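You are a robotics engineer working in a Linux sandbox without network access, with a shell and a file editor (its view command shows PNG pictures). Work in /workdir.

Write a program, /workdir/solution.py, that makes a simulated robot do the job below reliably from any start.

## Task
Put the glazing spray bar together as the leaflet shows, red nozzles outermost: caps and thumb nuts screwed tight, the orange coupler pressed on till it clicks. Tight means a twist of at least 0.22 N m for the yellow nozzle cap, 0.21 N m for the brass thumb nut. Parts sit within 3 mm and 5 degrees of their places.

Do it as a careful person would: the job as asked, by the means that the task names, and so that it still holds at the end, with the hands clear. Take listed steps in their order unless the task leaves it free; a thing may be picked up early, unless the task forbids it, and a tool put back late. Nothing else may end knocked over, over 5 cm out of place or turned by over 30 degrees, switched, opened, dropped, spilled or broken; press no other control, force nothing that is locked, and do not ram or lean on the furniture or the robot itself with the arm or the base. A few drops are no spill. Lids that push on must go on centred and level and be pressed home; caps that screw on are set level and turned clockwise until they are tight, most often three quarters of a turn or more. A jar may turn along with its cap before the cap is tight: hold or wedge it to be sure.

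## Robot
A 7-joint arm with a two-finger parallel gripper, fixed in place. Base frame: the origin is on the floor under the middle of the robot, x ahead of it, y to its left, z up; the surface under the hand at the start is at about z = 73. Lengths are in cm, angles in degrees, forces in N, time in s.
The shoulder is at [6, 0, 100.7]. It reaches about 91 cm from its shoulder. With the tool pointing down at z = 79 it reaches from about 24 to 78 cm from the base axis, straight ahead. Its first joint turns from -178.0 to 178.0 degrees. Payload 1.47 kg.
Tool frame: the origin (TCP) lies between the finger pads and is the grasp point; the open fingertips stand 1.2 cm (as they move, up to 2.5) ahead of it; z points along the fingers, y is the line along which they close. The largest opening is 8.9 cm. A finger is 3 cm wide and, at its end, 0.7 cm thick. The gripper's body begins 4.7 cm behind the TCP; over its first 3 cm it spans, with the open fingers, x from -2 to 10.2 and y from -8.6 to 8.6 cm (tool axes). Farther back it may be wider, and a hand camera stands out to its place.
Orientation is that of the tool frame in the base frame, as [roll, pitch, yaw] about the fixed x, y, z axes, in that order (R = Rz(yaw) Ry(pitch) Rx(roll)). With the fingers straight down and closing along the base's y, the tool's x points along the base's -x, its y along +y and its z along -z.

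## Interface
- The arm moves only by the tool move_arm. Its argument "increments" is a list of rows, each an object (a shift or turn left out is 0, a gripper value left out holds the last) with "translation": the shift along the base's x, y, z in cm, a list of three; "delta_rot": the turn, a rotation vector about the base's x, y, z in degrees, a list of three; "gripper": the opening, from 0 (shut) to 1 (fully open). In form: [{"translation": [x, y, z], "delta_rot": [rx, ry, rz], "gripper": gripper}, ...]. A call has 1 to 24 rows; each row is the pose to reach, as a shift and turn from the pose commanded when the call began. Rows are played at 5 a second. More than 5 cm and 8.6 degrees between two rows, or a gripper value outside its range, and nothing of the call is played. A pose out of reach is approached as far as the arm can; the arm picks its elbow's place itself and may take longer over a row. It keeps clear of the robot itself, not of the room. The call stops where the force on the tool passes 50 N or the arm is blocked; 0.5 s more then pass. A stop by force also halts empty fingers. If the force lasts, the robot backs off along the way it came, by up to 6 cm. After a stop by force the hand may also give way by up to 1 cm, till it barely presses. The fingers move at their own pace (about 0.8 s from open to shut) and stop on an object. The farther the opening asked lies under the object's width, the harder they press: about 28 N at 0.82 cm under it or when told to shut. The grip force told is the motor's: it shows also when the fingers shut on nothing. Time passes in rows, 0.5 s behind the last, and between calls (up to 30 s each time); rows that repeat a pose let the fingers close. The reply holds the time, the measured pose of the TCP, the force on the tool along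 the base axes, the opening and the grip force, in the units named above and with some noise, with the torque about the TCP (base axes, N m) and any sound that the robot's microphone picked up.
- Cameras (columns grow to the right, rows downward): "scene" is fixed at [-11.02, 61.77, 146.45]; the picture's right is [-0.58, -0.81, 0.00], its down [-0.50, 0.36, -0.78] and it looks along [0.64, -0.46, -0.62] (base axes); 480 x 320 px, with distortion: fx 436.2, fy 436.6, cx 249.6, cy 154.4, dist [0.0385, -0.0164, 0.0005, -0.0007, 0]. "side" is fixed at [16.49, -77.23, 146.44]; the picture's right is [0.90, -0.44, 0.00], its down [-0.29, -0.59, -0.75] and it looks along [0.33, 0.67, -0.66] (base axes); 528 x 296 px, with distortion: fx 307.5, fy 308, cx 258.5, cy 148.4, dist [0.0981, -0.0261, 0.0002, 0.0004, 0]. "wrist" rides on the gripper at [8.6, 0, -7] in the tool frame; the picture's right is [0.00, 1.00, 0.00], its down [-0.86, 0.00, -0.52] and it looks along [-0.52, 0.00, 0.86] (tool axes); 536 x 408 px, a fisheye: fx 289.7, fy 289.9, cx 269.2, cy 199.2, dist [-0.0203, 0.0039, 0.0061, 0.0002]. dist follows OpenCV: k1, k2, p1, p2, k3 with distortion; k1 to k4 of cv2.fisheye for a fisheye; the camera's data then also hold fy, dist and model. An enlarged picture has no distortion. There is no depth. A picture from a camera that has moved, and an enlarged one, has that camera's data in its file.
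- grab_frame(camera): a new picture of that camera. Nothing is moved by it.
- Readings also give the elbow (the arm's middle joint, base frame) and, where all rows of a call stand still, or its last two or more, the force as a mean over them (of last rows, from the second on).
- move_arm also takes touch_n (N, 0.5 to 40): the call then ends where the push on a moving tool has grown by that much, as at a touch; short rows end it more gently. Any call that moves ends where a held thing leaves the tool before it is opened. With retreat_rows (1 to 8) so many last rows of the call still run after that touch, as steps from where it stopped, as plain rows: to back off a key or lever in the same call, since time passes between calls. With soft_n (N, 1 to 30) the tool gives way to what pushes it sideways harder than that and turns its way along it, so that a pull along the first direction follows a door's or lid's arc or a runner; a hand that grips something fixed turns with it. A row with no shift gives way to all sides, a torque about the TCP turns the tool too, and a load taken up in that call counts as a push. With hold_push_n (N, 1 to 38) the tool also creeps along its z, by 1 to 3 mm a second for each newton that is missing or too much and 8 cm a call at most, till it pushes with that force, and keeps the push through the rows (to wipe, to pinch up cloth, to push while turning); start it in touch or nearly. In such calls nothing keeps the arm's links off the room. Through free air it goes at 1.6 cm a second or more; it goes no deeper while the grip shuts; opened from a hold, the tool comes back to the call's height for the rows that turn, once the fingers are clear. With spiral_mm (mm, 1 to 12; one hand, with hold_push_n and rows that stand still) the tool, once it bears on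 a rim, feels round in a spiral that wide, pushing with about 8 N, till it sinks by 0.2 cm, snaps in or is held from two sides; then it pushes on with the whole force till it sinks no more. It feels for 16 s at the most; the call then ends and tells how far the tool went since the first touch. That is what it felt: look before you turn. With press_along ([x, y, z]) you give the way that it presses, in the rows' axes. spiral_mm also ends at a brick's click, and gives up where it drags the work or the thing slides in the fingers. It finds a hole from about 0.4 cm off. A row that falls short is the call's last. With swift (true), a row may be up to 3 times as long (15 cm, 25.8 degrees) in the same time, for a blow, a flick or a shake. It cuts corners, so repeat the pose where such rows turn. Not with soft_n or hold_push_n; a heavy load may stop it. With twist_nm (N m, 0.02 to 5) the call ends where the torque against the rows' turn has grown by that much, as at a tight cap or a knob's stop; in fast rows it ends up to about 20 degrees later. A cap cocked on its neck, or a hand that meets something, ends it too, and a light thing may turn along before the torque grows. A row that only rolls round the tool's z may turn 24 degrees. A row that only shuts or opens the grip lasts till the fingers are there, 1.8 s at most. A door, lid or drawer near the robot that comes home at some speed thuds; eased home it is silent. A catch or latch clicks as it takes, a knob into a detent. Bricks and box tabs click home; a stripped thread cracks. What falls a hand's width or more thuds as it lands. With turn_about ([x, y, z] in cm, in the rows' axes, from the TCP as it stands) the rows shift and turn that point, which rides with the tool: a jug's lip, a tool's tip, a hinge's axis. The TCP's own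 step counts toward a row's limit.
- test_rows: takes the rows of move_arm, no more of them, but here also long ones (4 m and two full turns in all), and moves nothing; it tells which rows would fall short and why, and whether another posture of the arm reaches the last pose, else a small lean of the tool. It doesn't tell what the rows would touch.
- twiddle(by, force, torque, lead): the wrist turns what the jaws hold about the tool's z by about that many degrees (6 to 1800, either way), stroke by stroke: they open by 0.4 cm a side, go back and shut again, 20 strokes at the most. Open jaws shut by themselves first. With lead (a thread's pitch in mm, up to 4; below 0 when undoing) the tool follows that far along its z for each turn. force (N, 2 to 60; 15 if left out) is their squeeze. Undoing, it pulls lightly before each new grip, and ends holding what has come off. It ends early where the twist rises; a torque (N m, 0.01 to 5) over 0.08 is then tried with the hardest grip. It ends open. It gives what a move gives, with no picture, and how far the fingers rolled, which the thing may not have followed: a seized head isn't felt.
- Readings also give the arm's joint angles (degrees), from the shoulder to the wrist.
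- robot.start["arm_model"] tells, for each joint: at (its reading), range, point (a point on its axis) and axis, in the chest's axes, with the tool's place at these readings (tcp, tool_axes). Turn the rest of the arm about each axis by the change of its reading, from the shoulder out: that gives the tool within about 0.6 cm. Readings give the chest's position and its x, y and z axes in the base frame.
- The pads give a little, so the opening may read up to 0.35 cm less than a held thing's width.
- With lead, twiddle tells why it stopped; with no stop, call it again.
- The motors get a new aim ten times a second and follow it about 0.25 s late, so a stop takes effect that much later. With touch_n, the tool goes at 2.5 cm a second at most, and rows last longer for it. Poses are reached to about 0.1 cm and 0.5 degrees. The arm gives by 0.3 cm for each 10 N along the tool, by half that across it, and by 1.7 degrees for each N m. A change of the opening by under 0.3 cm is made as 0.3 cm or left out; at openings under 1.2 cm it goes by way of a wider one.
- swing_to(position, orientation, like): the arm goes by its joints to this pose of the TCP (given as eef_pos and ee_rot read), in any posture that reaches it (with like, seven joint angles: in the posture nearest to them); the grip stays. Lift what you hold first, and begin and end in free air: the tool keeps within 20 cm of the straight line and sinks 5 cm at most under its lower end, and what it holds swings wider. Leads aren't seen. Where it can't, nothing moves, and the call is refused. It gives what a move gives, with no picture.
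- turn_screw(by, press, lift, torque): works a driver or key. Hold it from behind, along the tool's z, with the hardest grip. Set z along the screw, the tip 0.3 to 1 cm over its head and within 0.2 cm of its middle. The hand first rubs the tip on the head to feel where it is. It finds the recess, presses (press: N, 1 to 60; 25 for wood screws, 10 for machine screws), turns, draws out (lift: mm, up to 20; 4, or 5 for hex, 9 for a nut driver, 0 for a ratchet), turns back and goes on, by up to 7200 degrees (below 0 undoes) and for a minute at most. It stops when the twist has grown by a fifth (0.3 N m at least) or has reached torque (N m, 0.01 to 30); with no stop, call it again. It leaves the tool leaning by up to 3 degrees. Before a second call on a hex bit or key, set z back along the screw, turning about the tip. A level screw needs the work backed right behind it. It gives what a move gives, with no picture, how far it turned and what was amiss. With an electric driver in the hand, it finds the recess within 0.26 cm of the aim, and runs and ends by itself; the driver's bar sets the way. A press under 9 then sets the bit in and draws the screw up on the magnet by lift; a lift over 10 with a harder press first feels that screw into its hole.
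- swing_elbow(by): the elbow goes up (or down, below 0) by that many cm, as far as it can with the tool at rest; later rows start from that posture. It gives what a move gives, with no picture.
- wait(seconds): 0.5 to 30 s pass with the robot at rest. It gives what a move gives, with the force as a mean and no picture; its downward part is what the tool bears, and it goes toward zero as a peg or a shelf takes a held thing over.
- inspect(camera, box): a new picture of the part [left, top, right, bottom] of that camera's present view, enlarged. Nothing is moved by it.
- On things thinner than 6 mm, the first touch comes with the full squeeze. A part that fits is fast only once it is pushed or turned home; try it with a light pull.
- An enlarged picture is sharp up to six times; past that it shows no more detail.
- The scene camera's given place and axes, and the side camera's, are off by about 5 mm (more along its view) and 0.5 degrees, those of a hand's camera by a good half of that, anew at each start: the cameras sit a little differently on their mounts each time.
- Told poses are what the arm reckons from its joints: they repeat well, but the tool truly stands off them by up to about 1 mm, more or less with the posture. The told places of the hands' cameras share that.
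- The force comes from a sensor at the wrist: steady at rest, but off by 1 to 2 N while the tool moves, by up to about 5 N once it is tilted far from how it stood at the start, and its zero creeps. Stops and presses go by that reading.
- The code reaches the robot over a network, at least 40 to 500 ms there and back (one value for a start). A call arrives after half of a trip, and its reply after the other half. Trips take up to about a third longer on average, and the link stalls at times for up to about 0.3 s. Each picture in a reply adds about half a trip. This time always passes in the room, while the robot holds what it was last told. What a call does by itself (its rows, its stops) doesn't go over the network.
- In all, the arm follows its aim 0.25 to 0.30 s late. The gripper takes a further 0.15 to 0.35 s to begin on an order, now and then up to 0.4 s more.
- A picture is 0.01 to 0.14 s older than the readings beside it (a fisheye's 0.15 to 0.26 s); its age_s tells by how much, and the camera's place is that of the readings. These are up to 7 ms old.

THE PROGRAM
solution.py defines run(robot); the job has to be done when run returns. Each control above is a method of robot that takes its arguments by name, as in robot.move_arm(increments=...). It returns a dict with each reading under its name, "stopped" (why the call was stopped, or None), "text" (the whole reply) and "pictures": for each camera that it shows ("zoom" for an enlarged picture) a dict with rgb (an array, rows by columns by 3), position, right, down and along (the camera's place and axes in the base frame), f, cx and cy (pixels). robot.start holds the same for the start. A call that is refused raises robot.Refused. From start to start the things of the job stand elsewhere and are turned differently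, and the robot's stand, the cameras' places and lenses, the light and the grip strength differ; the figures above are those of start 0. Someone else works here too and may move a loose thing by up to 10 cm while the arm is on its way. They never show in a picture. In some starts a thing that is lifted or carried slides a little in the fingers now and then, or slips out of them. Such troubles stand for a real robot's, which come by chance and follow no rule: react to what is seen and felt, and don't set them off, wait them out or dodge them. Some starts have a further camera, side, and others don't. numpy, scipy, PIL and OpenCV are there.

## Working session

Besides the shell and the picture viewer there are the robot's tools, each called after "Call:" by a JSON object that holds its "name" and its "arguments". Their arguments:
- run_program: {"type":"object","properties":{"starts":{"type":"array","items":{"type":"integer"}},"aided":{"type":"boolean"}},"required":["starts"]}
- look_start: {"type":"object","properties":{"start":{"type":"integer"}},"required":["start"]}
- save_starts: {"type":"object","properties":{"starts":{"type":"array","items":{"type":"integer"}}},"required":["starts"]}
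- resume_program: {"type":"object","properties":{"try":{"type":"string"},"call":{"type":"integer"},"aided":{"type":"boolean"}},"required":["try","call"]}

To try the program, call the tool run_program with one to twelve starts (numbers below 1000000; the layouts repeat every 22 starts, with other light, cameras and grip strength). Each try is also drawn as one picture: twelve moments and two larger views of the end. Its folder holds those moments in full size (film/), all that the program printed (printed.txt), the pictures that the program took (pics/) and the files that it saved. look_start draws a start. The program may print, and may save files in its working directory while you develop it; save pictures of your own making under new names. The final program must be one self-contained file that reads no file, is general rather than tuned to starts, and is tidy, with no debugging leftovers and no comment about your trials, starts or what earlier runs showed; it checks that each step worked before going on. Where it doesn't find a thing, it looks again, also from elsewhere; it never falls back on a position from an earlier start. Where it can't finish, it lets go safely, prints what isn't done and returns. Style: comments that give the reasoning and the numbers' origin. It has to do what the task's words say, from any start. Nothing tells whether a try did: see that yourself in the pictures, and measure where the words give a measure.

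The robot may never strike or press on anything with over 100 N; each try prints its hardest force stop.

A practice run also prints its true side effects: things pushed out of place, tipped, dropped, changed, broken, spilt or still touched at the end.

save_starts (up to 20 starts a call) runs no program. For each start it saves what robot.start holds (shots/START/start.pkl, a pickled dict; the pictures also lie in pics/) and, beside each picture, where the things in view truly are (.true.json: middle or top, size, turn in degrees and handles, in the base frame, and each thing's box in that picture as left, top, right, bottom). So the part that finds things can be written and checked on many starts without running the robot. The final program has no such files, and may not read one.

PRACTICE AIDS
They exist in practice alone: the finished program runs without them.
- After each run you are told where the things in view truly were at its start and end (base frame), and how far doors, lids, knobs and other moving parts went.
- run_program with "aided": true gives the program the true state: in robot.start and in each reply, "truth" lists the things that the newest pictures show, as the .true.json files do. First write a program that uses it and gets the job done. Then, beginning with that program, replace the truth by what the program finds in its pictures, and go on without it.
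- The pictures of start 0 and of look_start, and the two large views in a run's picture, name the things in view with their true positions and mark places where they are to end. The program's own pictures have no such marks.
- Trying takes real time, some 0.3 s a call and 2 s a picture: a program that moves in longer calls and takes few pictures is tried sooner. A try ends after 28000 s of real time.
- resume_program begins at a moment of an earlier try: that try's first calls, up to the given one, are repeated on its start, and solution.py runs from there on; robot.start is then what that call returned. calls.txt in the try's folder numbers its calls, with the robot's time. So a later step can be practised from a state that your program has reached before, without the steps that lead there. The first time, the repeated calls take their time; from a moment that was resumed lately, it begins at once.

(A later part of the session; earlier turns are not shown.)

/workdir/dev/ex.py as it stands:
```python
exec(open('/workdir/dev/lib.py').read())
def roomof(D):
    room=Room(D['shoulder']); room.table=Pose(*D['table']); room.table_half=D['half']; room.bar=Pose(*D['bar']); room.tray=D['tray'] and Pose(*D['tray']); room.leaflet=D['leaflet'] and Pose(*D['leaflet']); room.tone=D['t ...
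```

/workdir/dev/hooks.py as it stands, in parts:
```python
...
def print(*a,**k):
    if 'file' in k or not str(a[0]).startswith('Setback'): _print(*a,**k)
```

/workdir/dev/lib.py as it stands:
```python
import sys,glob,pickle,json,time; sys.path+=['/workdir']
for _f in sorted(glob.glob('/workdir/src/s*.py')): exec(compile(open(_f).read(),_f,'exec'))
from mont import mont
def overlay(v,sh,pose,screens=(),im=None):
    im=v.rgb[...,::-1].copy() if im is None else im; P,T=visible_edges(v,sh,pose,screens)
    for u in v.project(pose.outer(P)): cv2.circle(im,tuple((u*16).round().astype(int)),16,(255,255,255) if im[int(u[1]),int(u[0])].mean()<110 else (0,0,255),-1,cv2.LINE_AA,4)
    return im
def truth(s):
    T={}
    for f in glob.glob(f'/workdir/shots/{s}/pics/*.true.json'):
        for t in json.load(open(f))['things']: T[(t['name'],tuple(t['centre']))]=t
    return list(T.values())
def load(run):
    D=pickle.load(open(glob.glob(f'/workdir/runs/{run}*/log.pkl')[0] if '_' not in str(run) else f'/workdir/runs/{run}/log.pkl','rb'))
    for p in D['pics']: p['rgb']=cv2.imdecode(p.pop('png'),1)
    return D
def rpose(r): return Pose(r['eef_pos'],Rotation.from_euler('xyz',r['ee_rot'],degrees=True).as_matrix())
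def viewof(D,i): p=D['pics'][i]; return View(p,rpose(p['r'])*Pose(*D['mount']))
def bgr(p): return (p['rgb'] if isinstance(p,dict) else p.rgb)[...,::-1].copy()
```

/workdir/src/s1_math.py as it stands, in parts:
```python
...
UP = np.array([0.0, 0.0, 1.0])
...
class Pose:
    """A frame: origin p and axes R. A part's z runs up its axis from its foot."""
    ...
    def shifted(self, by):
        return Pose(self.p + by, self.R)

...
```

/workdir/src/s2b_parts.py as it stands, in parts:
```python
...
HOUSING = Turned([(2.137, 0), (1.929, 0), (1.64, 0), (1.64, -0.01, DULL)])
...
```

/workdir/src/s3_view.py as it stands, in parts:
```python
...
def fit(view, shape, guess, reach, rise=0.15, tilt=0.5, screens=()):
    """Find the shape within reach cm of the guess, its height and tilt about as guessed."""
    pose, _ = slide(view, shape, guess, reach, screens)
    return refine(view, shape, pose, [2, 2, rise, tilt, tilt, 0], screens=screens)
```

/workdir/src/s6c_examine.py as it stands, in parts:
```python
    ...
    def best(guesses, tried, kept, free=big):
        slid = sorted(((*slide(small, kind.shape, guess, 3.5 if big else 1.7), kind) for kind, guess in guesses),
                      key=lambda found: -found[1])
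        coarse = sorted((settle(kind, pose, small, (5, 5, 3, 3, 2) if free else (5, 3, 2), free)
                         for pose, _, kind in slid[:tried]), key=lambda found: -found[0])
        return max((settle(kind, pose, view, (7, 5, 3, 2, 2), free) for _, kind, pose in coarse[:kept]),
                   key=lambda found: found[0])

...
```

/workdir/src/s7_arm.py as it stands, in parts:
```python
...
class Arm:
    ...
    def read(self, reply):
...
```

```bash
cd /workdir && cat src/s0_head.py src/s1_math.py src/s2_shapes.py src/s2b_parts.py src/s3_view.py
```

```text
"""Puts the glazing spray bar together in the leaflet's order."""

from contextlib import suppress
from copy import copy
from functools import cached_property
from itertools import chain, product

import cv2
import numpy as np
from scipy.ndimage import gaussian_filter, maximum_filter
from scipy.optimize import least_squares
from scipy.sparse.csgraph import shortest_path
from scipy.spatial.transform import Rotation


# ---------------------------------------------------------------- small maths

UP = np.array([0.0, 0.0, 1.0])


def unit(v):
    return v / max(np.linalg.norm(v), 1e-12)


def wrap(angle):
    return (angle + 180.0) % 360.0 - 180.0


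def heading(v):
    return np.degrees(np.arctan2(v[1], v[0]))


def level(angle):
    """The horizontal unit vector with this heading."""
    return np.array([np.cos(np.radians(angle)), np.sin(np.radians(angle)), 0.0])


def turn(vector):
    """Rotation matrix of a rotation vector in degrees."""
    return cv2.Rodrigues(np.radians(np.asarray(vector, float)))[0]


def turn_vector(matrix):
    return Rotation.from_matrix(matrix).as_rotvec(degrees=True)


def angle_between(a, b):
    return np.degrees(np.arctan2(np.linalg.norm(np.cross(a, b)), np.dot(a, b)))


def swing(a, b):
    """The least rotation that takes direction a to direction b."""
    axis = np.cross(a, b)
    if np.linalg.norm(axis) < 1e-9:
        axis = np.cross(a, [0.6, 0.8, 0.0])
    return turn(unit(axis) * angle_between(a, b))


def across(a, b):
    """Horizontal distance."""
    return float(np.hypot(a[0] - b[0], a[1] - b[1]))


class Pose:
    """A frame: origin p and axes R. A part's z runs up its axis from its foot."""

    def __init__(self, p, R=None):
        self.p = np.array(p, float)
        self.R = np.eye(3) if R is None else np.array(R, float)

    def __mul__(self, other):
        return Pose(self.p + self.R @ other.p, self.R @ other.R)

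    def inverse(self):
        return Pose(-self.R.T @ self.p, self.R.T)

    def outer(self, points):
        return np.asarray(points, float) @ self.R.T + self.p

    def inner(self, points):
        return (np.asarray(points, float) - self.p) @ self.R

    def shifted(self, by):
        return Pose(self.p + by, self.R)

    def at(self, height):
        return self.p + height * self.axis

    @property
    def axis(self):
        return self.R[:, 2]

    @property
    def tilt(self):
        return angle_between(self.axis, UP)

    @property
    def yaw(self):
        return heading(self.R[:, 0])


def turn_between(a, b):
    return np.linalg.norm(turn_vector(a.R @ b.R.T))


def pivot(a, b):
    """The upright line, as its x and y, about which pose a turns into pose b."""
    spin = (b.R @ a.R.T)[:2, :2]
    return np.linalg.solve(np.eye(2) - spin, b.p[:2] - spin @ a.p[:2])


def flat(p, yaw=0.0):
    return Pose(p, turn(UP * yaw))


def hand_axes(yaw, lean=0.0):
    """Fingers down, camera towards heading yaw. lean > 0 tips the camera's side down."""
    return turn(UP * yaw) @ np.diag([1.0, -1.0, -1.0]) @ turn([0.0, -lean, 0.0])


# ---------------------------------------------------------------- shapes

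def circle(radius, height, centre=(0.0, 0.0), start=0.0, end=360.0):
    """Points and tangents along a level arc."""
    count = max(6, int((end - start) / 360 * (24 + 30 * radius)))
    t = np.radians(start + (end - start) * (np.arange(count) + 0.5) / count)
    c, s = np.cos(t), np.sin(t)
    return (np.c_[centre[0] + radius * c, centre[1] + radius * s, 0 * t + height],
            np.c_[-s, c, 0 * t])


def segment(a, b, pitch=0.14):
    """Points and tangents along a straight edge."""
    a, b = np.array(a, float), np.array(b, float)
    count = max(2, int(np.linalg.norm(b - a) / pitch))
    t = (np.arange(count)[:, None] + 0.5) / count
    return a + t * (b - a), np.tile(unit(b - a), (count, 1))


def joined(pieces):
    return np.vstack([p[0] for p in pieces]), np.vstack([p[1] for p in pieces])


class Turned:
    """A turned part. section is its outline as (radius, height) corners, going up the
    outside and down the bore; a corner with a third entry shows no clean edge."""

    CELL = 0.01

    def __init__(self, section):
        self.hull = np.array([c[:2] for c in section], float)
        self.radius, self.height = self.hull.max(0)
        self.rims = joined([circle(*c) for c in section if len(c) == 2])
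        self.walls = [(a, b) for a, b in zip(self.hull, self.hull[1:]) if b[1] - a[1] > 0.25]
        self.skin = np.array([radius * level(angle) + height * UP
                              for a, b in zip(self.hull, self.hull[1:])
                              for radius, height in np.linspace(a, b, int(np.linalg.norm(b - a) / 0.3) + 2)
                              for angle in range(0, 360, 12)])
        self.corner = np.array([0.0, self.hull[:, 1].min()])
        cells = np.round((self.hull - self.corner) / self.CELL).astype(np.int32)
        body = cv2.fillPoly(np.zeros(cells.max(0)[::-1] + 3, np.uint8), [cells], 1)
        self.body = cv2.erode(body, np.ones((5, 5), np.uint8))

    def edges(self, eye):
        """The rims, and the lines where the walls turn away from the eye."""
        pieces = [self.rims]
        for (r0, h0), (r1, h1) in self.walls:
            cosine = (r0 + (r1 - r0) / (h1 - h0) * (eye[2] - h0)) / (np.hypot(*eye[:2]) + 1e-9)
            if abs(cosine) < 0.9:
                for sign in (-1, 1):
                    out = level(heading(eye) + sign * np.degrees(np.arccos(cosine)))
                    pieces.append(segment(r0 * out + h0 * UP, r1 * out + h1 * UP))
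        return joined(pieces)

    def hides(self, points, eye):
        way = eye - points
        way /= np.linalg.norm(way, axis=1, keepdims=True)
        steps = np.r_[0.04:0.4:0.04, 0.4:9.0:0.12]
        path = points[:, None] + way[:, None] * steps[None, :, None]
        places = np.dstack([np.hypot(path[..., 0], path[..., 1]), path[..., 2]])
        return sample(self.body, (places - self.corner) / self.CELL, True).any(1)


# ---------------------------------------------------------------- the parts

# All sizes are in cm, measured on the parts in enlarged pictures.
DULL = "no clean edge"
STUD_SPAN = 6.08
PORTS_ALONG = (8.47, 14.97, 21.47, 27.97)
HOUSING_TOP, PORT_TOP, STUD_TOP = 6.1, 6.95, 7.65


class Plated(Turned):
    """A turned part on a diamond plate, which runs from a round hub out to two round tips."""

    HUB, TIP, THICK, HOLLOW = 2.7, 1.14, 0.5, 1.63
    SLANT = np.degrees(np.arccos((HUB - TIP) / STUD_SPAN))

    def __init__(self, section):
        super().__init__(section)
        self.hull = np.vstack([self.hull, [(self.HUB, 0), (self.HUB, self.THICK)]])
        pieces = []
        for yaw in (90.0, 270.0):
            end, sides = STUD_SPAN * level(yaw), (yaw - self.SLANT, yaw + self.SLANT)
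            pieces += [circle(0.467, 0, end), circle(self.TIP, 0, end, *sides),
                       circle(self.HUB, 0, start=sides[1], end=sides[0] + 180)]
            pieces += [segment(self.HUB * level(side), end + self.TIP * level(side)) for side in sides]
        self.plate = joined(pieces)
        self.skin = np.vstack([self.skin, self.plate[0], self.plate[0] + self.THICK * UP])

    def edges(self, eye):
        points, tangents = self.plate
        if eye[2] < 0:
            return joined([super().edges(eye), self.plate, circle(self.HOLLOW, 0)])
        return joined([super().edges(eye), (points + self.THICK * UP, tangents)])

    def hides(self, points, eye):
        """From below, the plate hides most of what stands on it."""
        share = points[:, 2:] / np.maximum(points[:, 2:] - eye[2], 1e-9)
        behind = np.abs(points + share * (eye - points)) @ level(90 - self.SLANT) < self.HUB
        hidden = super().hides(points, eye)
        return (hidden | behind) & (points[:, 2] > 0) if eye[2] < 0 else hidden


def nozzle(height):
    return Turned([(0.45, 0), (0.45, 0.61, DULL), (1.013, 0.61), (1.013, 0.91), (0.653, 0.91),
                   (0.653, height - 0.16, DULL), (0.497, height), (0.15, height), (0.15, 0, DULL)])


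class Kind:
    """A sort of part.

    Upright it is held at radius girth, with the fingertips at height tips over its foot.
    Toppled it is held by its widest band, which lies between the two heights of band.
    rests are the tilts at which it can lie on the table. On its seat it is known by mark.
    """

    def __init__(self, name, colour, section, girth, tips, band, rests):
        self.name, self.colour, self.shape = name, colour, section
        self.girth, self.tips, self.band, self.rests = girth, tips, band, rests
        self.mark, self.height, self.radius = section, section.height, section.radius

    def foot_height(self, tilt):
        """How high its foot's middle is over the ground that it lies on with this tilt."""
        return (self.shape.hull @ [abs(np.sin(np.radians(tilt))), -np.cos(np.radians(tilt))]).max()


FILTER = Kind("white filter", "grey", Turned(
    [(1.405, 0), (1.525, 0.12), (1.525, 0.53), (1.51, 2.87, DULL), (1.552, 2.87), (1.552, 3.28),
     (1.45, 3.38), (1.19, 3.38), (1.19, 0.2, DULL), (0, 0.2, DULL), (0, 0, DULL)]),
    1.55, 2.1, (1.0, 3.3), (0, 89, 180))
STRAINER = Kind("blue strainer", "blue", Turned(
    [(0.655, 0), (0.655, 1.78, DULL), (1.014, 1.78), (1.014, 2.63), (0.964, 2.68), (0.65, 2.68),
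     (0.55, 2.58), (0.55, 0.2, DULL), (0, 0.2, DULL), (0, 0, DULL)]),
    1.01, 2.0, (1.8, 2.65), (0, 79, 90, 180))
RED = Kind("red nozzle", "red", nozzle(2.1), 0.65, 1.1, (0.6, 0.9), (0, 43, 109, 180))
GREEN = Kind("green nozzle", "green", nozzle(2.37), 0.65, 1.1, (0.6, 0.9), (0, 43, 105, 180))
CAP = Kind("yellow cap", "yellow", Turned(
    [(1.697, 0), (1.697, 2.35, DULL), (1.498, 2.73), (0.748, 2.73), (0.748, 2.32),
     (1.2, 2.32, DULL), (1.2, 0)]), 1.75, 0.7, (0.3, 2.3), (0, 90, 180))
BOSS = [(2.04, 0, DULL), (2.04, 0.5, DULL), (2.04, 1.8, DULL), (1.855, 1.98), (0.69, 1.98, DULL),
        (0.69, 3.2, DULL), (0.55, 3.38), (0.427, 3.38), (0.427, 0, DULL)]
# The cover rests at 55 degrees only against something; let go so in the open, it falls flat.
COVER = Kind("cover", "grey", Plated(BOSS), 2.04, 0.75, (0.5, 1.8), (0, 55, 114, 134))
# The bar's flange has the outline of the cover's plate; there, only the boss tells of the cover.
COVER.mark = Turned(BOSS)
NUT = Kind("brass nut", "yellow", Turned(
    [(0.9, 0, DULL), (0.9, 0.63, DULL), (1.47, 0.63), (1.47, 1.72, DULL), (1.39, 1.8),
     (0.485, 1.8), (0.485, 0)]), 1.47, 0.5, (0.6, 1.7), (0, 45, 90, 180))
# Held by its barbs, the coupler has the fingertips over its shoulder, where they can push.
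COUPLER = Kind("orange coupler", "orange", Turned(
    [(1.25, 0), (1.3, 0.05, DULL), (1.3, 1.9, DULL), (1.1, 2.2), (0.56, 2.2), (0.56, 2.63, DULL),
     (0.66, 2.63), (0.56, 3.13, DULL), (0.66, 3.13), (0.56, 3.63, DULL), (0.66, 3.63), (0.49, 4.2),
     (0.35, 4.2), (0.35, 2, DULL), (0.74, 2, DULL), (0.74, 0.1), (0.84, 0)]),
    0.66, 2.4, (0.3, 1.9), (0, 90))

# The openings and studs of the bar, each with its origin in its top face.
HOUSING = Turned([(2.137, 0), (1.929, 0), (1.64, 0), (1.64, -0.01, DULL)])
PORT = Turned([(1.15, -1.2, DULL), (1.15, -0.2, DULL), (1.034, 0), (0.84, 0), (0.75, -0.125),
               (0.75, -1.2, DULL)])
STUD = Turned([(0.4, -0.9, DULL), (0.4, -0.12, DULL), (0.295, 0), (0, 0, DULL), (0, -0.9, DULL)])


class Seat:
    """Where one part goes, in the bar's frame.

    home is the height of its foot when it is in place, thread how far screwing draws it
    down. The hand aims at the shape mark, which has its origin at the given height. under
    is the seat whose part this one covers.
    """

    def __init__(self, kind, x, y, home, mark, height, under=None, thread=0.0):
        self.kind, self.under, self.thread = kind, under, thread
        self.home, self.mark, self.mark_at = Pose([x, y, home]), mark, Pose([x, y, height])
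        self.mouth = max(height + mark.height, under.home.p[2] + under.kind.height if under else 0)
        self.fastens = bool(thread) or kind is COUPLER
        self.begun = self.fast = self.done = False
        self.port_error = np.zeros(3)


def leaflet_steps():
    """The seats in the leaflet's order. The strainer's head rests on the port, the nozzle's
    flange on the strainer, and the cap on that flange."""
    strainer_at = PORT_TOP - 1.78
    nozzle_at = strainer_at + STRAINER.height - 0.61
    cap_at = nozzle_at + 0.91 - 2.32
    cover_at = HOUSING_TOP + 0.05
    sieve = Seat(FILTER, 0, 0, HOUSING_TOP - 1.92, HOUSING, HOUSING_TOP)
    strainers = [Seat(STRAINER, x, 0, strainer_at, PORT, PORT_TOP) for x in PORTS_ALONG]
    nozzles = [Seat(kind, x, 0, nozzle_at, STRAINER.shape, strainer_at, under)
               for kind, x, under in zip((RED, GREEN, GREEN, RED), PORTS_ALONG, strainers)]
    caps = [Seat(CAP, x, 0, cap_at, under.kind.shape, nozzle_at, under, 0.53)
            for x, under in zip(PORTS_ALONG, nozzles)]
    cover = Seat(COVER, 0, 0, cover_at, HOUSING, HOUSING_TOP, sieve)
    nuts = [Seat(NUT, 0, y, HOUSING_TOP + 0.56, STUD, STUD_TOP, thread=0.6)
            for y in (-STUD_SPAN, STUD_SPAN)]
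    coupler = Seat(COUPLER, 0, 0, HOUSING_TOP + 1.98, COVER.mark, cover_at, cover)
    return [sieve, *strainers, *nozzles, *caps, cover, *nuts, coupler]


# ---------------------------------------------------------------- pictures

def sample(image, uv, nearest=False):
    """The image's values at pixel places uv (any leading shape); zero outside."""
    points = uv.reshape(-1, 2).astype(np.float32)
    count = len(points)
    grid = np.pad(points, ((0, -count % 1024), (0, 0))).reshape(-1, 1024, 2)
    out = cv2.remap(image, grid, None, cv2.INTER_NEAREST if nearest else cv2.INTER_LINEAR)
    return out.reshape((-1,) + image.shape[2:])[:count].reshape(uv.shape[:-1] + image.shape[2:])


class View:
    """One picture with its camera, whose pose is the told one unless a better is given."""

    def __init__(self, picture, camera=None):
        self.rgb = np.asarray(picture["rgb"])
        self.size = np.array(self.rgb.shape[1::-1])
        axes = np.array([picture["right"], picture["down"], picture["along"]], float).T
        left, _, right = np.linalg.svd(axes)
        self.camera = camera or Pose(picture["position"], left @ right)
        self.f = np.array([picture["f"], picture.get("fy", picture["f"])], float)
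        self.centre = np.array([picture["cx"], picture["cy"]], float)
        self.dist = np.array(picture.get("dist", np.zeros(5)), float)
        self.fisheye = picture.get("model") == "fisheye"

    def shrunk(self, factor):
        """The same picture, smaller, for a coarse search."""
        small = copy(self)
        small.__dict__.pop("smooth", None)
        small.__dict__.pop("edge_field", None)
        small.rgb = cv2.resize(self.rgb, None, fx=factor, fy=factor, interpolation=cv2.INTER_AREA)
        small.size = np.array(small.rgb.shape[1::-1])
        small.f, small.centre = self.f * factor, (self.centre + 0.5) * factor - 0.5
        return small

    def bend(self, r):
        """Radial distortion factor; the tangential terms are worth under 0.3 px."""
        k = self.dist if self.fisheye else self.dist[[0, 1, 4]]
        return 1.0 + sum(c * r ** (2 * i + 2) for i, c in enumerate(k))

    def project(self, points):
        v = self.camera.inner(points)
        off = np.maximum(np.hypot(v[..., 0], v[..., 1]), 1e-9)
        if self.fisheye:
            r = np.minimum(np.arctan2(off, v[..., 2]), 1.5)
        else:
            r = np.minimum(off / np.maximum(v[..., 2], 1e-6), 1.5 if self.dist.any() else 50.0)
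        return v[..., :2] * (r * self.bend(r) / off)[..., None] * self.f + self.centre

    def ray(self, uv):
        v = (np.asarray(uv, float) - self.centre) / self.f
        bent = r = max(np.linalg.norm(v), 1e-9)
        for _ in range(6):
            r = bent / self.bend(r)
        angle = r if self.fisheye else np.arctan(r)
        return self.camera.R @ np.append(v / bent * np.sin(angle), np.cos(angle))

    def on_level(self, uv, z):
        d = self.ray(uv)
        return self.camera.p + d * (z - self.camera.p[2]) / min(d[2], -1e-3)

    def holds(self, uv, margin=0.0):
        return ((uv >= margin) & (uv <= self.size - 1 - margin)).all(-1)

    def scale(self, point):
        """Pixels per cm at this point."""
        return self.f[0] / np.linalg.norm(point - self.camera.p)

    @cached_property
    def smooth(self):
        """The colours with the grain blurred; the offset keeps ratios tame in the dark."""
        return cv2.GaussianBlur(self.rgb.astype(np.float32), (0, 0), 1.1) + 20.0

    @cached_property
    def edge_field(self):
        """Each pixel's edge direction as a doubled angle, its length 0 to 1 by contrast."""
        soft = cv2.GaussianBlur(np.log(self.smooth), (0, 0), 1.3)
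        gx, gy = cv2.Sobel(soft, -1, 1, 0) / 8, cv2.Sobel(soft, -1, 0, 1) / 8
        field = np.dstack([(gx * gx - gy * gy).sum(2), (2 * gx * gy).sum(2)])
        return field / (np.linalg.norm(field, axis=2, keepdims=True) + FAINT_EDGE ** 2)


# ---------------------------------------------------------------- fitting a shape to edges

# A step of about 8 % in brightness, spread by the blur, has this slope in log colour per
# pixel. It is some three times what the grain gives.
FAINT_EDGE = 0.02
# Of a shape's edges, a right fit finds 0.7 to 0.9 in the picture, or from 0.45 up where
# something hides it in part. A wrong one seldom gets over 0.45.
SEEN, SURE = 0.45, 0.62


def visible_edges(view, shape, pose, screens):
    """The shape's edge points that the camera can see, in its own frame, with their tangents."""
    eye = pose.inner(view.camera.p)
    points, tangents = shape.edges(eye)
    world = pose.outer(points)
    seen = view.holds(view.project(world), 4) & ~shape.hides(points, eye)
    for other, where in screens:
        seen &= ~other.hides(where.inner(world), where.inner(view.camera.p))
    return points[seen], tangents[seen]


def drawn(view, pose, points, tangents):
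    uv = view.project(pose.outer(points))
    step = view.project(pose.outer(points + 0.01 * tangents)) - uv
    step /= np.linalg.norm(step, axis=1, keepdims=True) + 1e-12
    return uv, np.c_[step[:, 1], -step[:, 0]]


def nearest_edges(view, uv, normals, reach):
    """How far along each normal the best edge lies, and its strength."""
    steps = np.arange(-reach - 1.0, reach + 1.01, 0.5)
    line = uv[:, None] + normals[:, None] * steps[None, :, None]
    side = 1.5 * normals[:, None, ::-1] * [1, -1]
    tones = sum(sample(view.smooth, line + k * side) for k in (-1, 0, 1))
    tones /= tones.mean(1, keepdims=True) + 1.0
    slope = np.linalg.norm(tones[:, 2:] - tones[:, :-2], axis=2) * view.holds(line[:, 1:-1], 2)
    peak = (slope[:, 1:-1] >= slope[:, :-2]) & (slope[:, 1:-1] > slope[:, 2:])
    merit = peak * np.sqrt(slope[:, 1:-1]) * np.exp(-0.5 * (steps[2:-2] / (0.7 * reach)) ** 2)
    row, best = np.arange(len(uv)), merit.argmax(1) + 1
    a, b, c = slope[row, best - 1], slope[row, best], slope[row, best + 1]
    offset = steps[best + 1] + 0.25 * (a - c) / np.minimum(a - 2 * b + c, -1e-9)
    found = merit.max(1) > 0
    return np.where(found, offset, reach), b * found


def slide(view, shape, pose, reach, screens=(), keep=UP):
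    """Shift the pose square to keep, by up to reach cm in the picture, onto the best edges."""
    points, tangents = visible_edges(view, shape, pose, screens)
    if len(points) < 12:
        return pose, 0.0
    thin = slice(None, None, len(points) // 130 + 1)
    uv, n = drawn(view, pose, points[thin], tangents[thin])
    doubled = np.c_[n[:, 0] ** 2 - n[:, 1] ** 2, 2 * n[:, 0] * n[:, 1]].astype(np.float32)
    middle = pose.outer(points.mean(0))
    span = np.arange(0.0, reach * view.scale(middle) + 1.0, 2.5)
    span = np.r_[-span[:0:-1], span]
    shifts = np.stack(np.meshgrid(span, span), -1).reshape(-1, 2)
    merit = np.einsum("spk,pk->s", sample(view.edge_field, uv + shifts[:, None], True), doubled)
    d = view.ray(view.project(middle) + shifts[merit.argmax()])
    moved = view.camera.p + d * ((middle - view.camera.p) @ keep) / (d @ keep)
    return pose.shifted(moved - middle), merit.max() / len(uv)


def refine(view, shape, pose, spread, prior=None, axes=None, screens=(), reaches=(7, 5, 3, 2, 2)):
    """Least-squares fit of the pose to the picture's edges.

    spread tells how far the pose may be from prior: three shifts (cm) and three turns
    (degrees) along axes. Returns the pose and the share of its edges that the picture confirms.
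    """
    prior = prior or pose
    axes = np.eye(3) if axes is None else axes
    firmness = 1.0 / np.maximum(np.array(spread, float), 1e-4) ** 2
    for reach in reaches:
        points, tangents = visible_edges(view, shape, pose, screens)
        if len(points) < 12:
            return pose, 0.0
        uv, normals = drawn(view, pose, points, tangents)
        offset, strength = nearest_edges(view, uv, normals, reach)
        goal = uv + normals * offset[:, None]
        trust = strength ** 2 / (strength ** 2 + FAINT_EDGE ** 2)
        for _ in range(3):
            world = pose.outer(points)
            uv = view.project(world)
            miss = ((goal - uv) * normals).sum(1)
            moves = [np.broadcast_to(a, world.shape) for a in axes.T]
            moves += [np.radians(np.cross(a, world - pose.p)) for a in axes.T]
            J = np.stack([((view.project(world + 1e-3 * m) - uv) * normals).sum(1) * 1e3
                          for m in moves], 1)
            # Neighbouring points err alike, so the outline counts as 16 readings of 0.3 px.
            weight = trust / (1 + (miss / (0.3 * reach)) ** 2) ** 2 * 16 / len(uv) / 0.3 ** 2
            gone = np.r_[(pose.p - prior.p) @ axes, turn_vector(pose.R @ prior.R.T) @ axes]
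            step = np.linalg.solve(J.T @ (J * weight[:, None]) + np.diag(firmness),
                                   J.T @ (weight * miss) - firmness * gone)
            pose = Pose(pose.p + axes @ step[:3], turn(axes @ step[3:]) @ pose.R)
    return pose, float(np.mean(trust * np.exp(-0.5 * (miss / 1.2) ** 2)))


def fit(view, shape, guess, reach, rise=0.15, tilt=0.5, screens=()):
    """Find the shape within reach cm of the guess, its height and tilt about as guessed."""
    pose, _ = slide(view, shape, guess, reach, screens)
    return refine(view, shape, pose, [2, 2, rise, tilt, tilt, 0], screens=screens)
```

View /workdir/tmp/m.png

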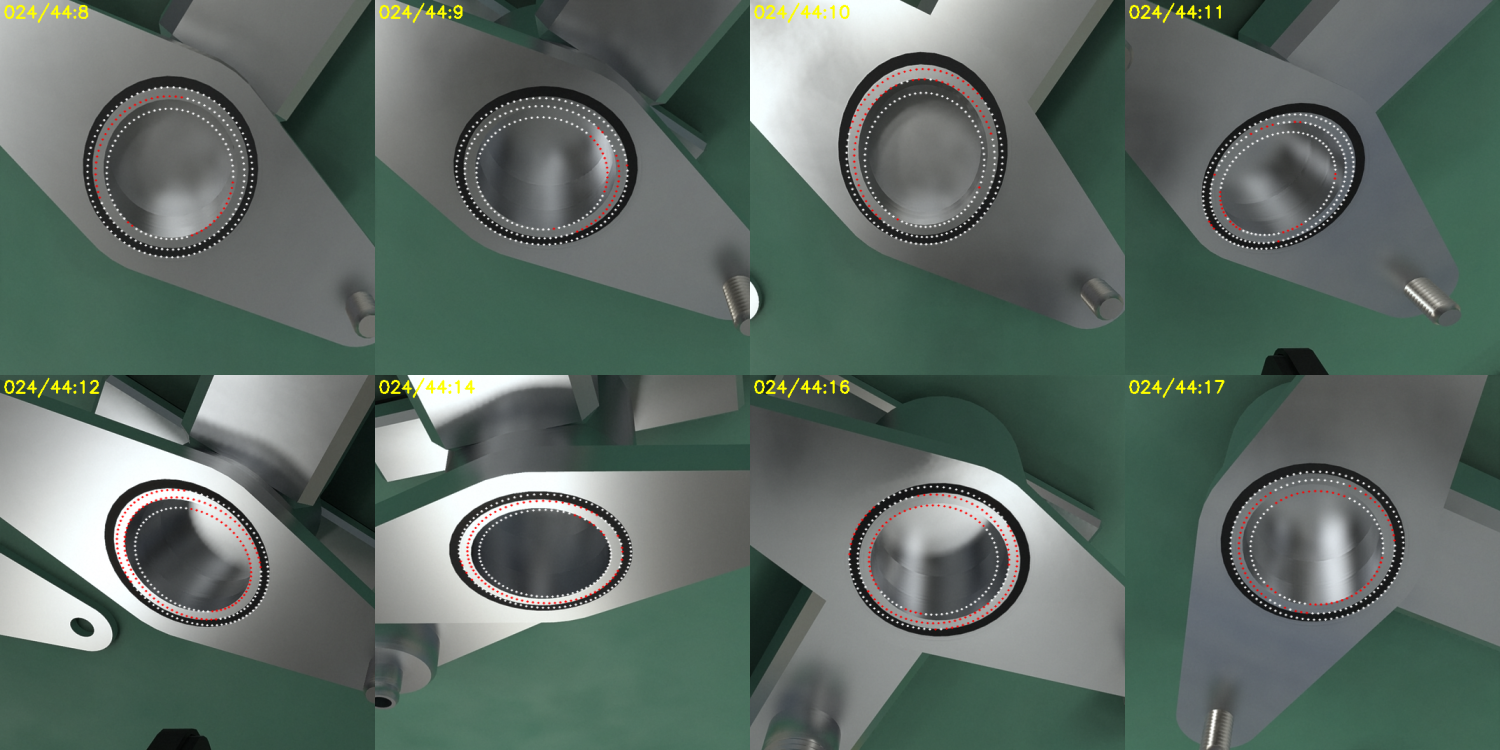

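```bash
cd /workdir && ls runs/024_start44 | head; cat runs/024_start44/printed.txt | head; cat src/s9_job.py | sed -n 1,215p
```

```text
calls.txt
film
film.png
log.pkl
log.txt
pics
printed.txt
solution.py
GAVE UP white filter
GAVE UP cover
Not done: cover.


# ---------------------------------------------------------------- the job

# The task gives the table's height roughly; it is felt exactly before anything is touched.
TABLE_ABOUT = 73.0
# The task asks for 0.22 and 0.21 N m. The pads slip from about 0.4 on.
TIGHT = 0.30
# A cap takes three turns and a nut six; nine are allowed. A row may turn by 8.6 degrees.
MOST_TURNING, ROW_TURN = 9 * 360, 8.4
# A part that binds within so many degrees has crossed its thread.
COCKED = 540
# So many setbacks in a row on one part, and the job is given up.
PATIENCE = 12


class Job:
    def __init__(self, robot):
        self.kinematics = Kinematics(robot.start)
        self.room = Room(self.kinematics.shoulder)
        self.arm = Arm(robot, self.room, self.kinematics)
        self.planner = Planner(self.arm)
        self.first_views = [View(picture) for picture in robot.start["pictures"].values()]
        self.sights, self.surveys = [], 0
        self.calibrated = self.bar_measured = False
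        self.misses, self.grasp = [], None

    # ------------------------------------------------------------ looking

    def sweep(self):
        """Pictures from over the table, there and back. Each new sweep takes another line."""
        arm, room = self.arm, self.room
        inset, height, shift = ((20, 36, 0), (34, 33, 9), (12, 31, -9))[self.surveys % 3]
        self.surveys += 1
        if arm.opening < FULL_OPENING - 0.3:
            arm.travel(self.planner.viewpoint(np.append(arm.pose.p[:2], room.z + 16)))
            arm.grip(FULL_OPENING)
        side = 1 if self.kinematics.roll(arm.pose) > 0 else -1
        stops = shift + np.linspace(-1, 1, 4) * (room.table_half[1] - 23)
        stops = stops[::1 if room.table.inner(arm.pose.p)[1] < 0 else -1]
        self.sights = []
        for way in (1, -1):
            for y in stops[::way]:
                place = room.table.outer([inset - room.table_half[0], y, height])
                # This high, the hand points straight down from 33 to 56 cm off the first joint.
                reach = across(place, room.shoulder)
                place += level(self.kinematics.bearing(place)) * (np.clip(reach, 33, 56) - reach)
                with suppress(NoWay):
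                    arm.travel(Pose(place, hand_axes(room.table.yaw + 90 * side * way)))
                    self.sights.append((arm.frame(), arm.pose))
        if len(self.sights) < 4:
            raise Setback("the table couldn't be looked over")

    def read_sweep(self):
        """Find the big things first, then the small ones on what is left of the pictures."""
        room = self.room
        for view, tool in self.sights:
            view.camera = tool * self.arm.mount
        room.tone = table_tone([view for view, _ in self.sights])
        chart = Chart(room, self.sights)
        (leaflet_merit, leaflet), (tray_merit, tray), (bar_merit, bar) = chart.leaflet(), chart.tray(), chart.bar()
        room.leaflet = leaflet if leaflet_merit > 0.55 else room.leaflet
        room.tray = tray if tray_merit > 0.55 else room.tray
        if bar_merit < 0.35:
            raise Setback("the bar wasn't found")
        if not room.bar or across(bar.p, room.bar.p) > 1 or abs(wrap(bar.yaw - room.bar.yaw)) > 3:
            room.bar, self.bar_measured = bar, False
        known = room.low_solids() + [solid for part in room.fitted for solid in part.solids()]
        room.loose = []
        if not any(part.kind is COVER for part in room.fitted):
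            merit, cover = Chart(room, self.sights, known, room.leaflet).cover()
            # Lying flat it makes 0.8; on its edge, 0.3.
            if merit > 0.25:
                room.loose.append(Part(COVER, cover, False))
                known += room.loose[0].solids()
        spots = Chart(room, self.sights, known, room.leaflet).spots()
        # Places that came to nothing before are tried later.
        spots.sort(key=lambda spot: -spot[0] * 0.6 ** sum(across(spot[2], place) < 2 for place in self.misses))
        room.loose += [room.guess(kind, place) for _, kind, place in spots]
        room.forget_fitted()

    def feel_table(self):
        arm, room = self.arm, self.room
        spots = self.planner.free_spots(room.bar.p)
        if not spots:
            raise Setback("no free place on the table")
        roll = np.clip(self.kinematics.roll(arm.pose), -120, 120)
        arm.travel(Pose(spots[0] + 7 * UP, hand_axes(self.kinematics.bearing(spots[0]) + roll)))
        arm.grip(2.0)
        arm.line(arm.pose.shifted(-3 * UP), touch_n=3)
        if not arm.stopped and arm.line(arm.pose.shifted(-3.5 * UP), 0.2, touch_n=2):
            raise Setback("the table wasn't felt")
        arm.rest()
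        rise = UP * (arm.pose.p[2] - fingertip(arm.opening) - room.z)
        arm.line(arm.pose.shifted(6 * UP))
        arm.grip(FULL_OPENING)
        room.table, room.bar = room.table.shifted(rise), room.bar.shifted(rise)

    def calibrate(self):
        """Correct the hand camera's told place, which is 3 mm and 0.3 degrees off: seen from
        many sides, the black seal ring on the housing has to stay in one place."""
        arm, room = self.arm, self.room
        ring, sights = room.bar * Pose(HOUSING_TOP * UP), []
        side = 1 if self.kinematics.roll(arm.pose) > 0 else -1
        # The hand's roll and lean, and where the ring then is in the tool frame.
        for roll, lean, place in ((140, 0, (3, 0, 16)), (140, 0, (0, 0, 7)), (140, 0, (7, 0, 7)),
                                  (140, 0, (2, 7, 7)), (140, 0, (2, -7, 7)), (90, -25, (0, 0, 7)),
                                  (90, 20, (0, 0, 8)), (45, 0, (0, 0, 7)), (-45, 0, (0, 0, 7)),
                                  (-140, 0, (0, 0, 7))):
            axes = hand_axes(self.kinematics.bearing(ring.p) + roll * side, lean)
            with suppress(NoWay):
                arm.travel(Pose(ring.p - axes @ place, axes), 1.5)
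                view = arm.zoom(ring.p, 3.2 if sights else 4.5)
                found, merit = fit(view, HOUSING, ring, 1.0 if sights else 2.2, rise=0.6)
                if merit > 0.6:
                    sights.append((arm.pose, view.camera.inner(found.p)))
                    ring = Pose(found.p)
        if len(sights) < 5:
            raise Setback("the housing's ring wasn't seen")

        def misfit(x):
            mount = arm.mount * Pose(x[:3], turn(x[3:6]))
            scatter = np.ravel([(tool * mount).outer(seen) - x[6:] for tool, seen in sights])
            return np.r_[scatter / 0.04, x[:6] / 0.3, (x[8] - room.z - HOUSING_TOP) / 0.07]

        x = least_squares(misfit, np.r_[np.zeros(6), ring.p]).x
        if np.abs(misfit(x)).max() > 6:
            raise Setback("the looks at the ring disagree")
        arm.mount = arm.mount * Pose(x[:3], turn(x[3:6]))
        room.bar = Pose(np.append(x[6:8], room.z), room.bar.R)
        self.calibrated = True

    def measure_bar(self):
        """The bar's exact place and heading, from whatever is topmost at its two ends."""
        room, ends = self.room, []
        for x in (0.0, PORTS_ALONG[-1]):
            stack = [seat for seat in room.seats if across(seat.home.p, [x, 0]) < 1]
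            fitted = [seat for seat in stack if seat.done and seat.kind is not FILTER]
            shape, pose = (fitted[-1].kind.mark, fitted[-1].home) if fitted else (stack[0].mark, stack[0].mark_at)
            pose = room.bar * pose
            self.arm.travel(self.planner.viewpoint(pose.at(shape.height)))
            view = self.arm.zoom(pose.at(shape.height / 2), shape.radius + 2.2)
            found, merit = fit(view, shape, pose, 1.8, screens=self.screens(pose))
            if merit < SEEN and not self.bar_measured:
                raise Setback("the bar isn't as expected")
            # A fallen part may hide the end, and a difference within the parts' play is no
            # sign of a move either.
            play = 0.35 if fitted and fitted[-1].kind in (STRAINER, RED, GREEN) else 0.15
            same = self.bar_measured and (merit < SEEN or across(found.p, pose.p) < play)
            ends.append(pose.p if same else found.p)
        if abs(across(*ends) - PORTS_ALONG[-1]) > 0.4:
            raise Setback("the bar isn't as expected")
        room.bar = flat(np.append(ends[0][:2], room.z), heading(ends[1] - ends[0]))
        self.bar_measured = True

    def screens(self, pose):
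        """The parts that may hide from the camera some of what has this pose."""
        screens = [(part.kind.shape, part.pose) for part in self.room.fitted
                   if across(part.pose.p, pose.p) < 7 and part.middle[2] > pose.p[2]
                   and np.linalg.norm(part.pose.p - pose.p) > 0.3]
        if self.arm.held:
            screens.append((self.arm.held.kind.shape, self.arm.pose * self.arm.hold))
        return screens

    def survey(self):
        room = self.room
        if not room.table:
            room.table, room.table_half = find_table(self.first_views, TABLE_ABOUT, room.shoulder)
        self.sweep()
        if not self.calibrated:
            views = [view for view, _ in self.sights]
            room.table, room.table_half = find_table(views, room.z, room.shoulder)
            self.read_sweep()
            self.feel_table()
            self.calibrate()
        self.read_sweep()
        self.measure_bar()
        kind = room.next_seat.kind
        if self.planner.setbacks % 4 == 3 and kind.colour == "grey":
            # Grey on grey, a part that fell on or beside the housing doesn't show on the chart.
            for x, y in product((0, -3.4, 3.4), (-1.7, 1.7, -5.1, 5.1)):
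                if self.look_at(room.guess(kind, room.bar.outer([x, y, HOUSING_TOP])), (0,)):
                    break

    def look_at(self, part, rolls=(None, 100, -100)):
        """Examine a loose part with the hand at these rolls (None: from where it is), as long as
        there is doubt. Tells whether the part is there."""
        arm, looks = self.arm, []
        for roll in rolls:
            with suppress(NoWay):
                if roll is not None or not arm.sees(part.middle, arm.pose):
                    arm.travel(self.planner.viewpoint(part.middle, roll))
                view = arm.zoom(part.middle, 9.0 if part.kind is COVER else 3.6 - 0.8 * part.examined)
                looks.append(examine(view, part, self.room))
                merit, kind, pose = max(looks, key=lambda look: look[0])
                # A doubtful fit counts once another look agrees with it.
                agreeing = sum(other > SEEN and np.linalg.norm(where.p - pose.p) < 0.5 for other, _, where in looks)
                if merit > SURE or agreeing > 1:
                    part.kind, part.pose, part.examined = kind, pose, True
                    self.room.note(part)
                    return True
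        return False

    def look_at_held(self):
        """Measure how the part sits in the fingers, where it may have slid; tells if that worked."""
        arm, kind = self.arm, self.arm.held.kind
        arm.rest()
        expected = arm.pose * arm.hold
        view = arm.zoom(expected.at(kind.height / 2), 8.0 if kind is COVER else kind.radius + 1.2)
        spread = [0.2, 0.05, 0.3, 1, 4, 3 if kind is COVER else 0]
        found = []
        # It may have slid either way, or rolled along the pads; each fit reaches about 2 mm.
        for sunk, rolled in product((0.0, -0.3, 0.3, 0.6, 0.9), (0.0, -0.25, 0.25)):
            guess = expected.shifted(rolled * arm.pose.R[:, 0] - sunk * UP)
            found.append(refine(view, kind.shape, guess, spread, axes=arm.pose.R, reaches=(14, 9, 5, 3, 2, 2)))
```

```bash
cd /workdir && cat > tmp/a44.py <<'E'
exec(open('/workdir/dev/ex.py').read())
for run in ('024_start44','024_start45','024_start49','023_start22'):
    D=load(run)
    print(run,D['mount'][0],D['table'][0],D['bar'][0],D['shoulder'])
    for i in range(6,19):
        p=D['pics'][i]
        if p.get('shape')!='housing': continue
        v=viewof(D,i); best=(0,None)
        for dz in np.arange(-1,2.1,0.25):
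            g=Pose(*p['guess']).shifted(UP*dz)
            q,m=fit(v,HOUSING,g,2.0)
            if m>best[0]: best=(m,q)
        print(i,round(p['f'],1),v.camera.p.round(1),round(best[0],2),best[1].p.round(2), np.linalg.norm(best[1].p-v.camera.p).round(1))
E
python3 tmp/a44.py
```

```text
024_start44 [ 8.70804791  0.00956128 -6.90520892] [72.92705078 -0.74377441 73.06      ] [ 58.0500061  -14.90001221  73.06      ] [6.0100e+00 1.8800e-02 1.0071e+02]
8 1240.5 [ 54.9 -10.1 102. ] 0.82 [ 57.18 -14.34  80.01] 22.5
9 927.4 [53.2 -7.7 93. ] 0.78 [ 57.2  -14.32  80.  ] 15.1
10 648.9 [ 57.1 -13.5  93. ] 0.84 [ 57.22 -14.36  80.01] 13.0
11 745.2 [ 48.4 -13.3  93. ] 0.8 [ 57.16 -14.34  79.99] 15.7
12 745.7 [60.  -5.6 93. ] 0.85 [ 57.21 -14.32  80.01] 15.9
13 927.4 [ 58.6 -13.   95.4] 0.83 [ 57.64 -14.48  80.21] 15.3
14 983.1 [61.7 -2.1 90.2] 0.87 [ 57.83 -13.85  79.7 ] 16.2
15 927.4 [ 65.6 -10.6  93. ] 0.85 [ 58.29 -14.29  80.02] 15.4
16 928.2 [ 62.3 -22.5  93. ] 0.83 [ 58.26 -15.32  79.99] 15.4
17 927.4 [ 50.1 -18.5  93. ] 0.78 [ 57.18 -15.27  80.02] 15.1
024_start45 [ 8.9141606  -0.02951242 -7.39969914] [66.8       4.8      73.050625] [41.19207081 12.47086286 73.050625  ] [ 6.0100e+00 -2.1200e-02  1.0071e+02]
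8 1234.0 [ 38.6   7.7 102.5] 0.84 [41.2  12.52 79.14] 24.0
9 1348.2 [36.9  5.1 93.1] 0.66 [41.2  12.49 79.16] 16.3
10 903.3 [40.4 11.1 93.1] 0.75 [41.19 12.5  79.19] 14.0
11 1098.5 [43.9  3.3 93.1] 0.7 [41.23 12.47 79.16] 16.9
12 1101.5 [32.  10.3 93.1] 0.69 [41.18 12.5  79.17] 16.8
13 1348.2 [42.  10.9 95.5] 0.73 [41.19 12.45 79.14] 16.4
14 1426.5 [45.7 -0.3 90. ] 0.74 [41.17 12.51 79.18] 17.4
15 1348.2 [49.1  8.7 93. ] 0.73 [41.17 12.48 79.14] 16.4
16 1348.2 [44.6 20.6 93.1] 0.71 [41.18 12.48 79.14] 16.5
17 1346.7 [32.7 15.3 93.1] 0.7 [41.17 12.5  79.12] 16.6
18 972.6 [34.4 13.7 94.5] 0.77 [41.21 12.47 79.13] 16.9
024_start49 [ 8.30883504 -0.23526544 -6.82416668] [62.4        -4.80002441 73.04133333] [ 48.98358316 -18.43423377  73.04133333] [5.9900e+00 1.8800e-02 1.0071e+02]
8 1239.2 [ 43.8 -20.3 102. ] 0.84 [ 49.01 -18.48  79.16] 23.5
9 1348.2 [ 40.8 -21.   93.1] 0.67 [ 48.98 -18.45  79.17] 16.4
10 911.0 [ 47.3 -19.   93.1] 0.76 [ 48.99 -18.44  79.16] 14.0
11 1082.3 [ 44.6 -27.   93. ] 0.7 [ 49.01 -18.45  79.17] 16.9
12 1102.5 [ 40.7 -13.7  93.1] 0.71 [ 48.97 -18.43  79.17] 16.9
13 1346.7 [ 48.  -20.   95.3] 0.73 [ 48.95 -18.46  79.15] 16.2
14 1426.5 [ 43.6 -30.5  90.5] 0.74 [ 48.97 -18.43  79.17] 17.4
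15 1345.2 [ 51.8 -26.4  92.9] 0.68 [ 49.   -18.45  79.16] 16.1
16 1346.7 [ 56.6 -15.7  93. ] 0.75 [ 48.98 -18.44  79.14] 16.1
17 1346.7 [ 45.5 -11.2  93.1] 0.69 [ 48.98 -18.45  79.18] 16.0
18 923.1 [ 45.  -13.5  94. ] 0.77 [ 48.99 -18.44  79.16] 16.1
023_start22 [ 8.60518485 -0.13275605 -7.36910509] [72.     -0.4    73.0105] [ 57.64759233 -14.80694391  73.0105    ] [6.0100e+00 8.8000e-03 1.0072e+02]
8 1234.0 [ 52.7 -17.4 102.4] 0.89 [ 57.7  -14.81  79.07] 24.0
9 1348.2 [ 49.9 -18.4  93.1] 0.72 [ 57.66 -14.82  79.14] 16.4
10 906.8 [ 56.2 -15.6  93.1] 0.8 [ 57.69 -14.81  79.13] 14.0
11 1096.4 [ 54.6 -24.   93. ] 0.74 [ 57.68 -14.83  79.13] 17.0
12 1097.4 [ 48.9 -11.2  93.1] 0.74 [ 57.67 -14.79  79.14] 16.9
13 1348.2 [ 57.3 -16.4  95.4] 0.78 [ 57.66 -14.85  79.15] 16.3
14 1426.5 [ 54.  -27.8  90.3] 0.79 [ 57.68 -14.79  79.16] 17.5
15 1348.2 [ 62.1 -22.1  93.1] 0.78 [ 57.65 -14.8   79.13] 16.4
16 1348.2 [ 65.1 -10.4  93.1] 0.8 [ 57.66 -14.81  79.14] 16.4
17 1346.7 [52.8 -7.7 93.1] 0.73 [ 57.68 -14.81  79.15] 16.4
18 952.9 [ 53.  -10.1  94.4] 0.83 [ 57.65 -14.81  79.12] 16.7
```

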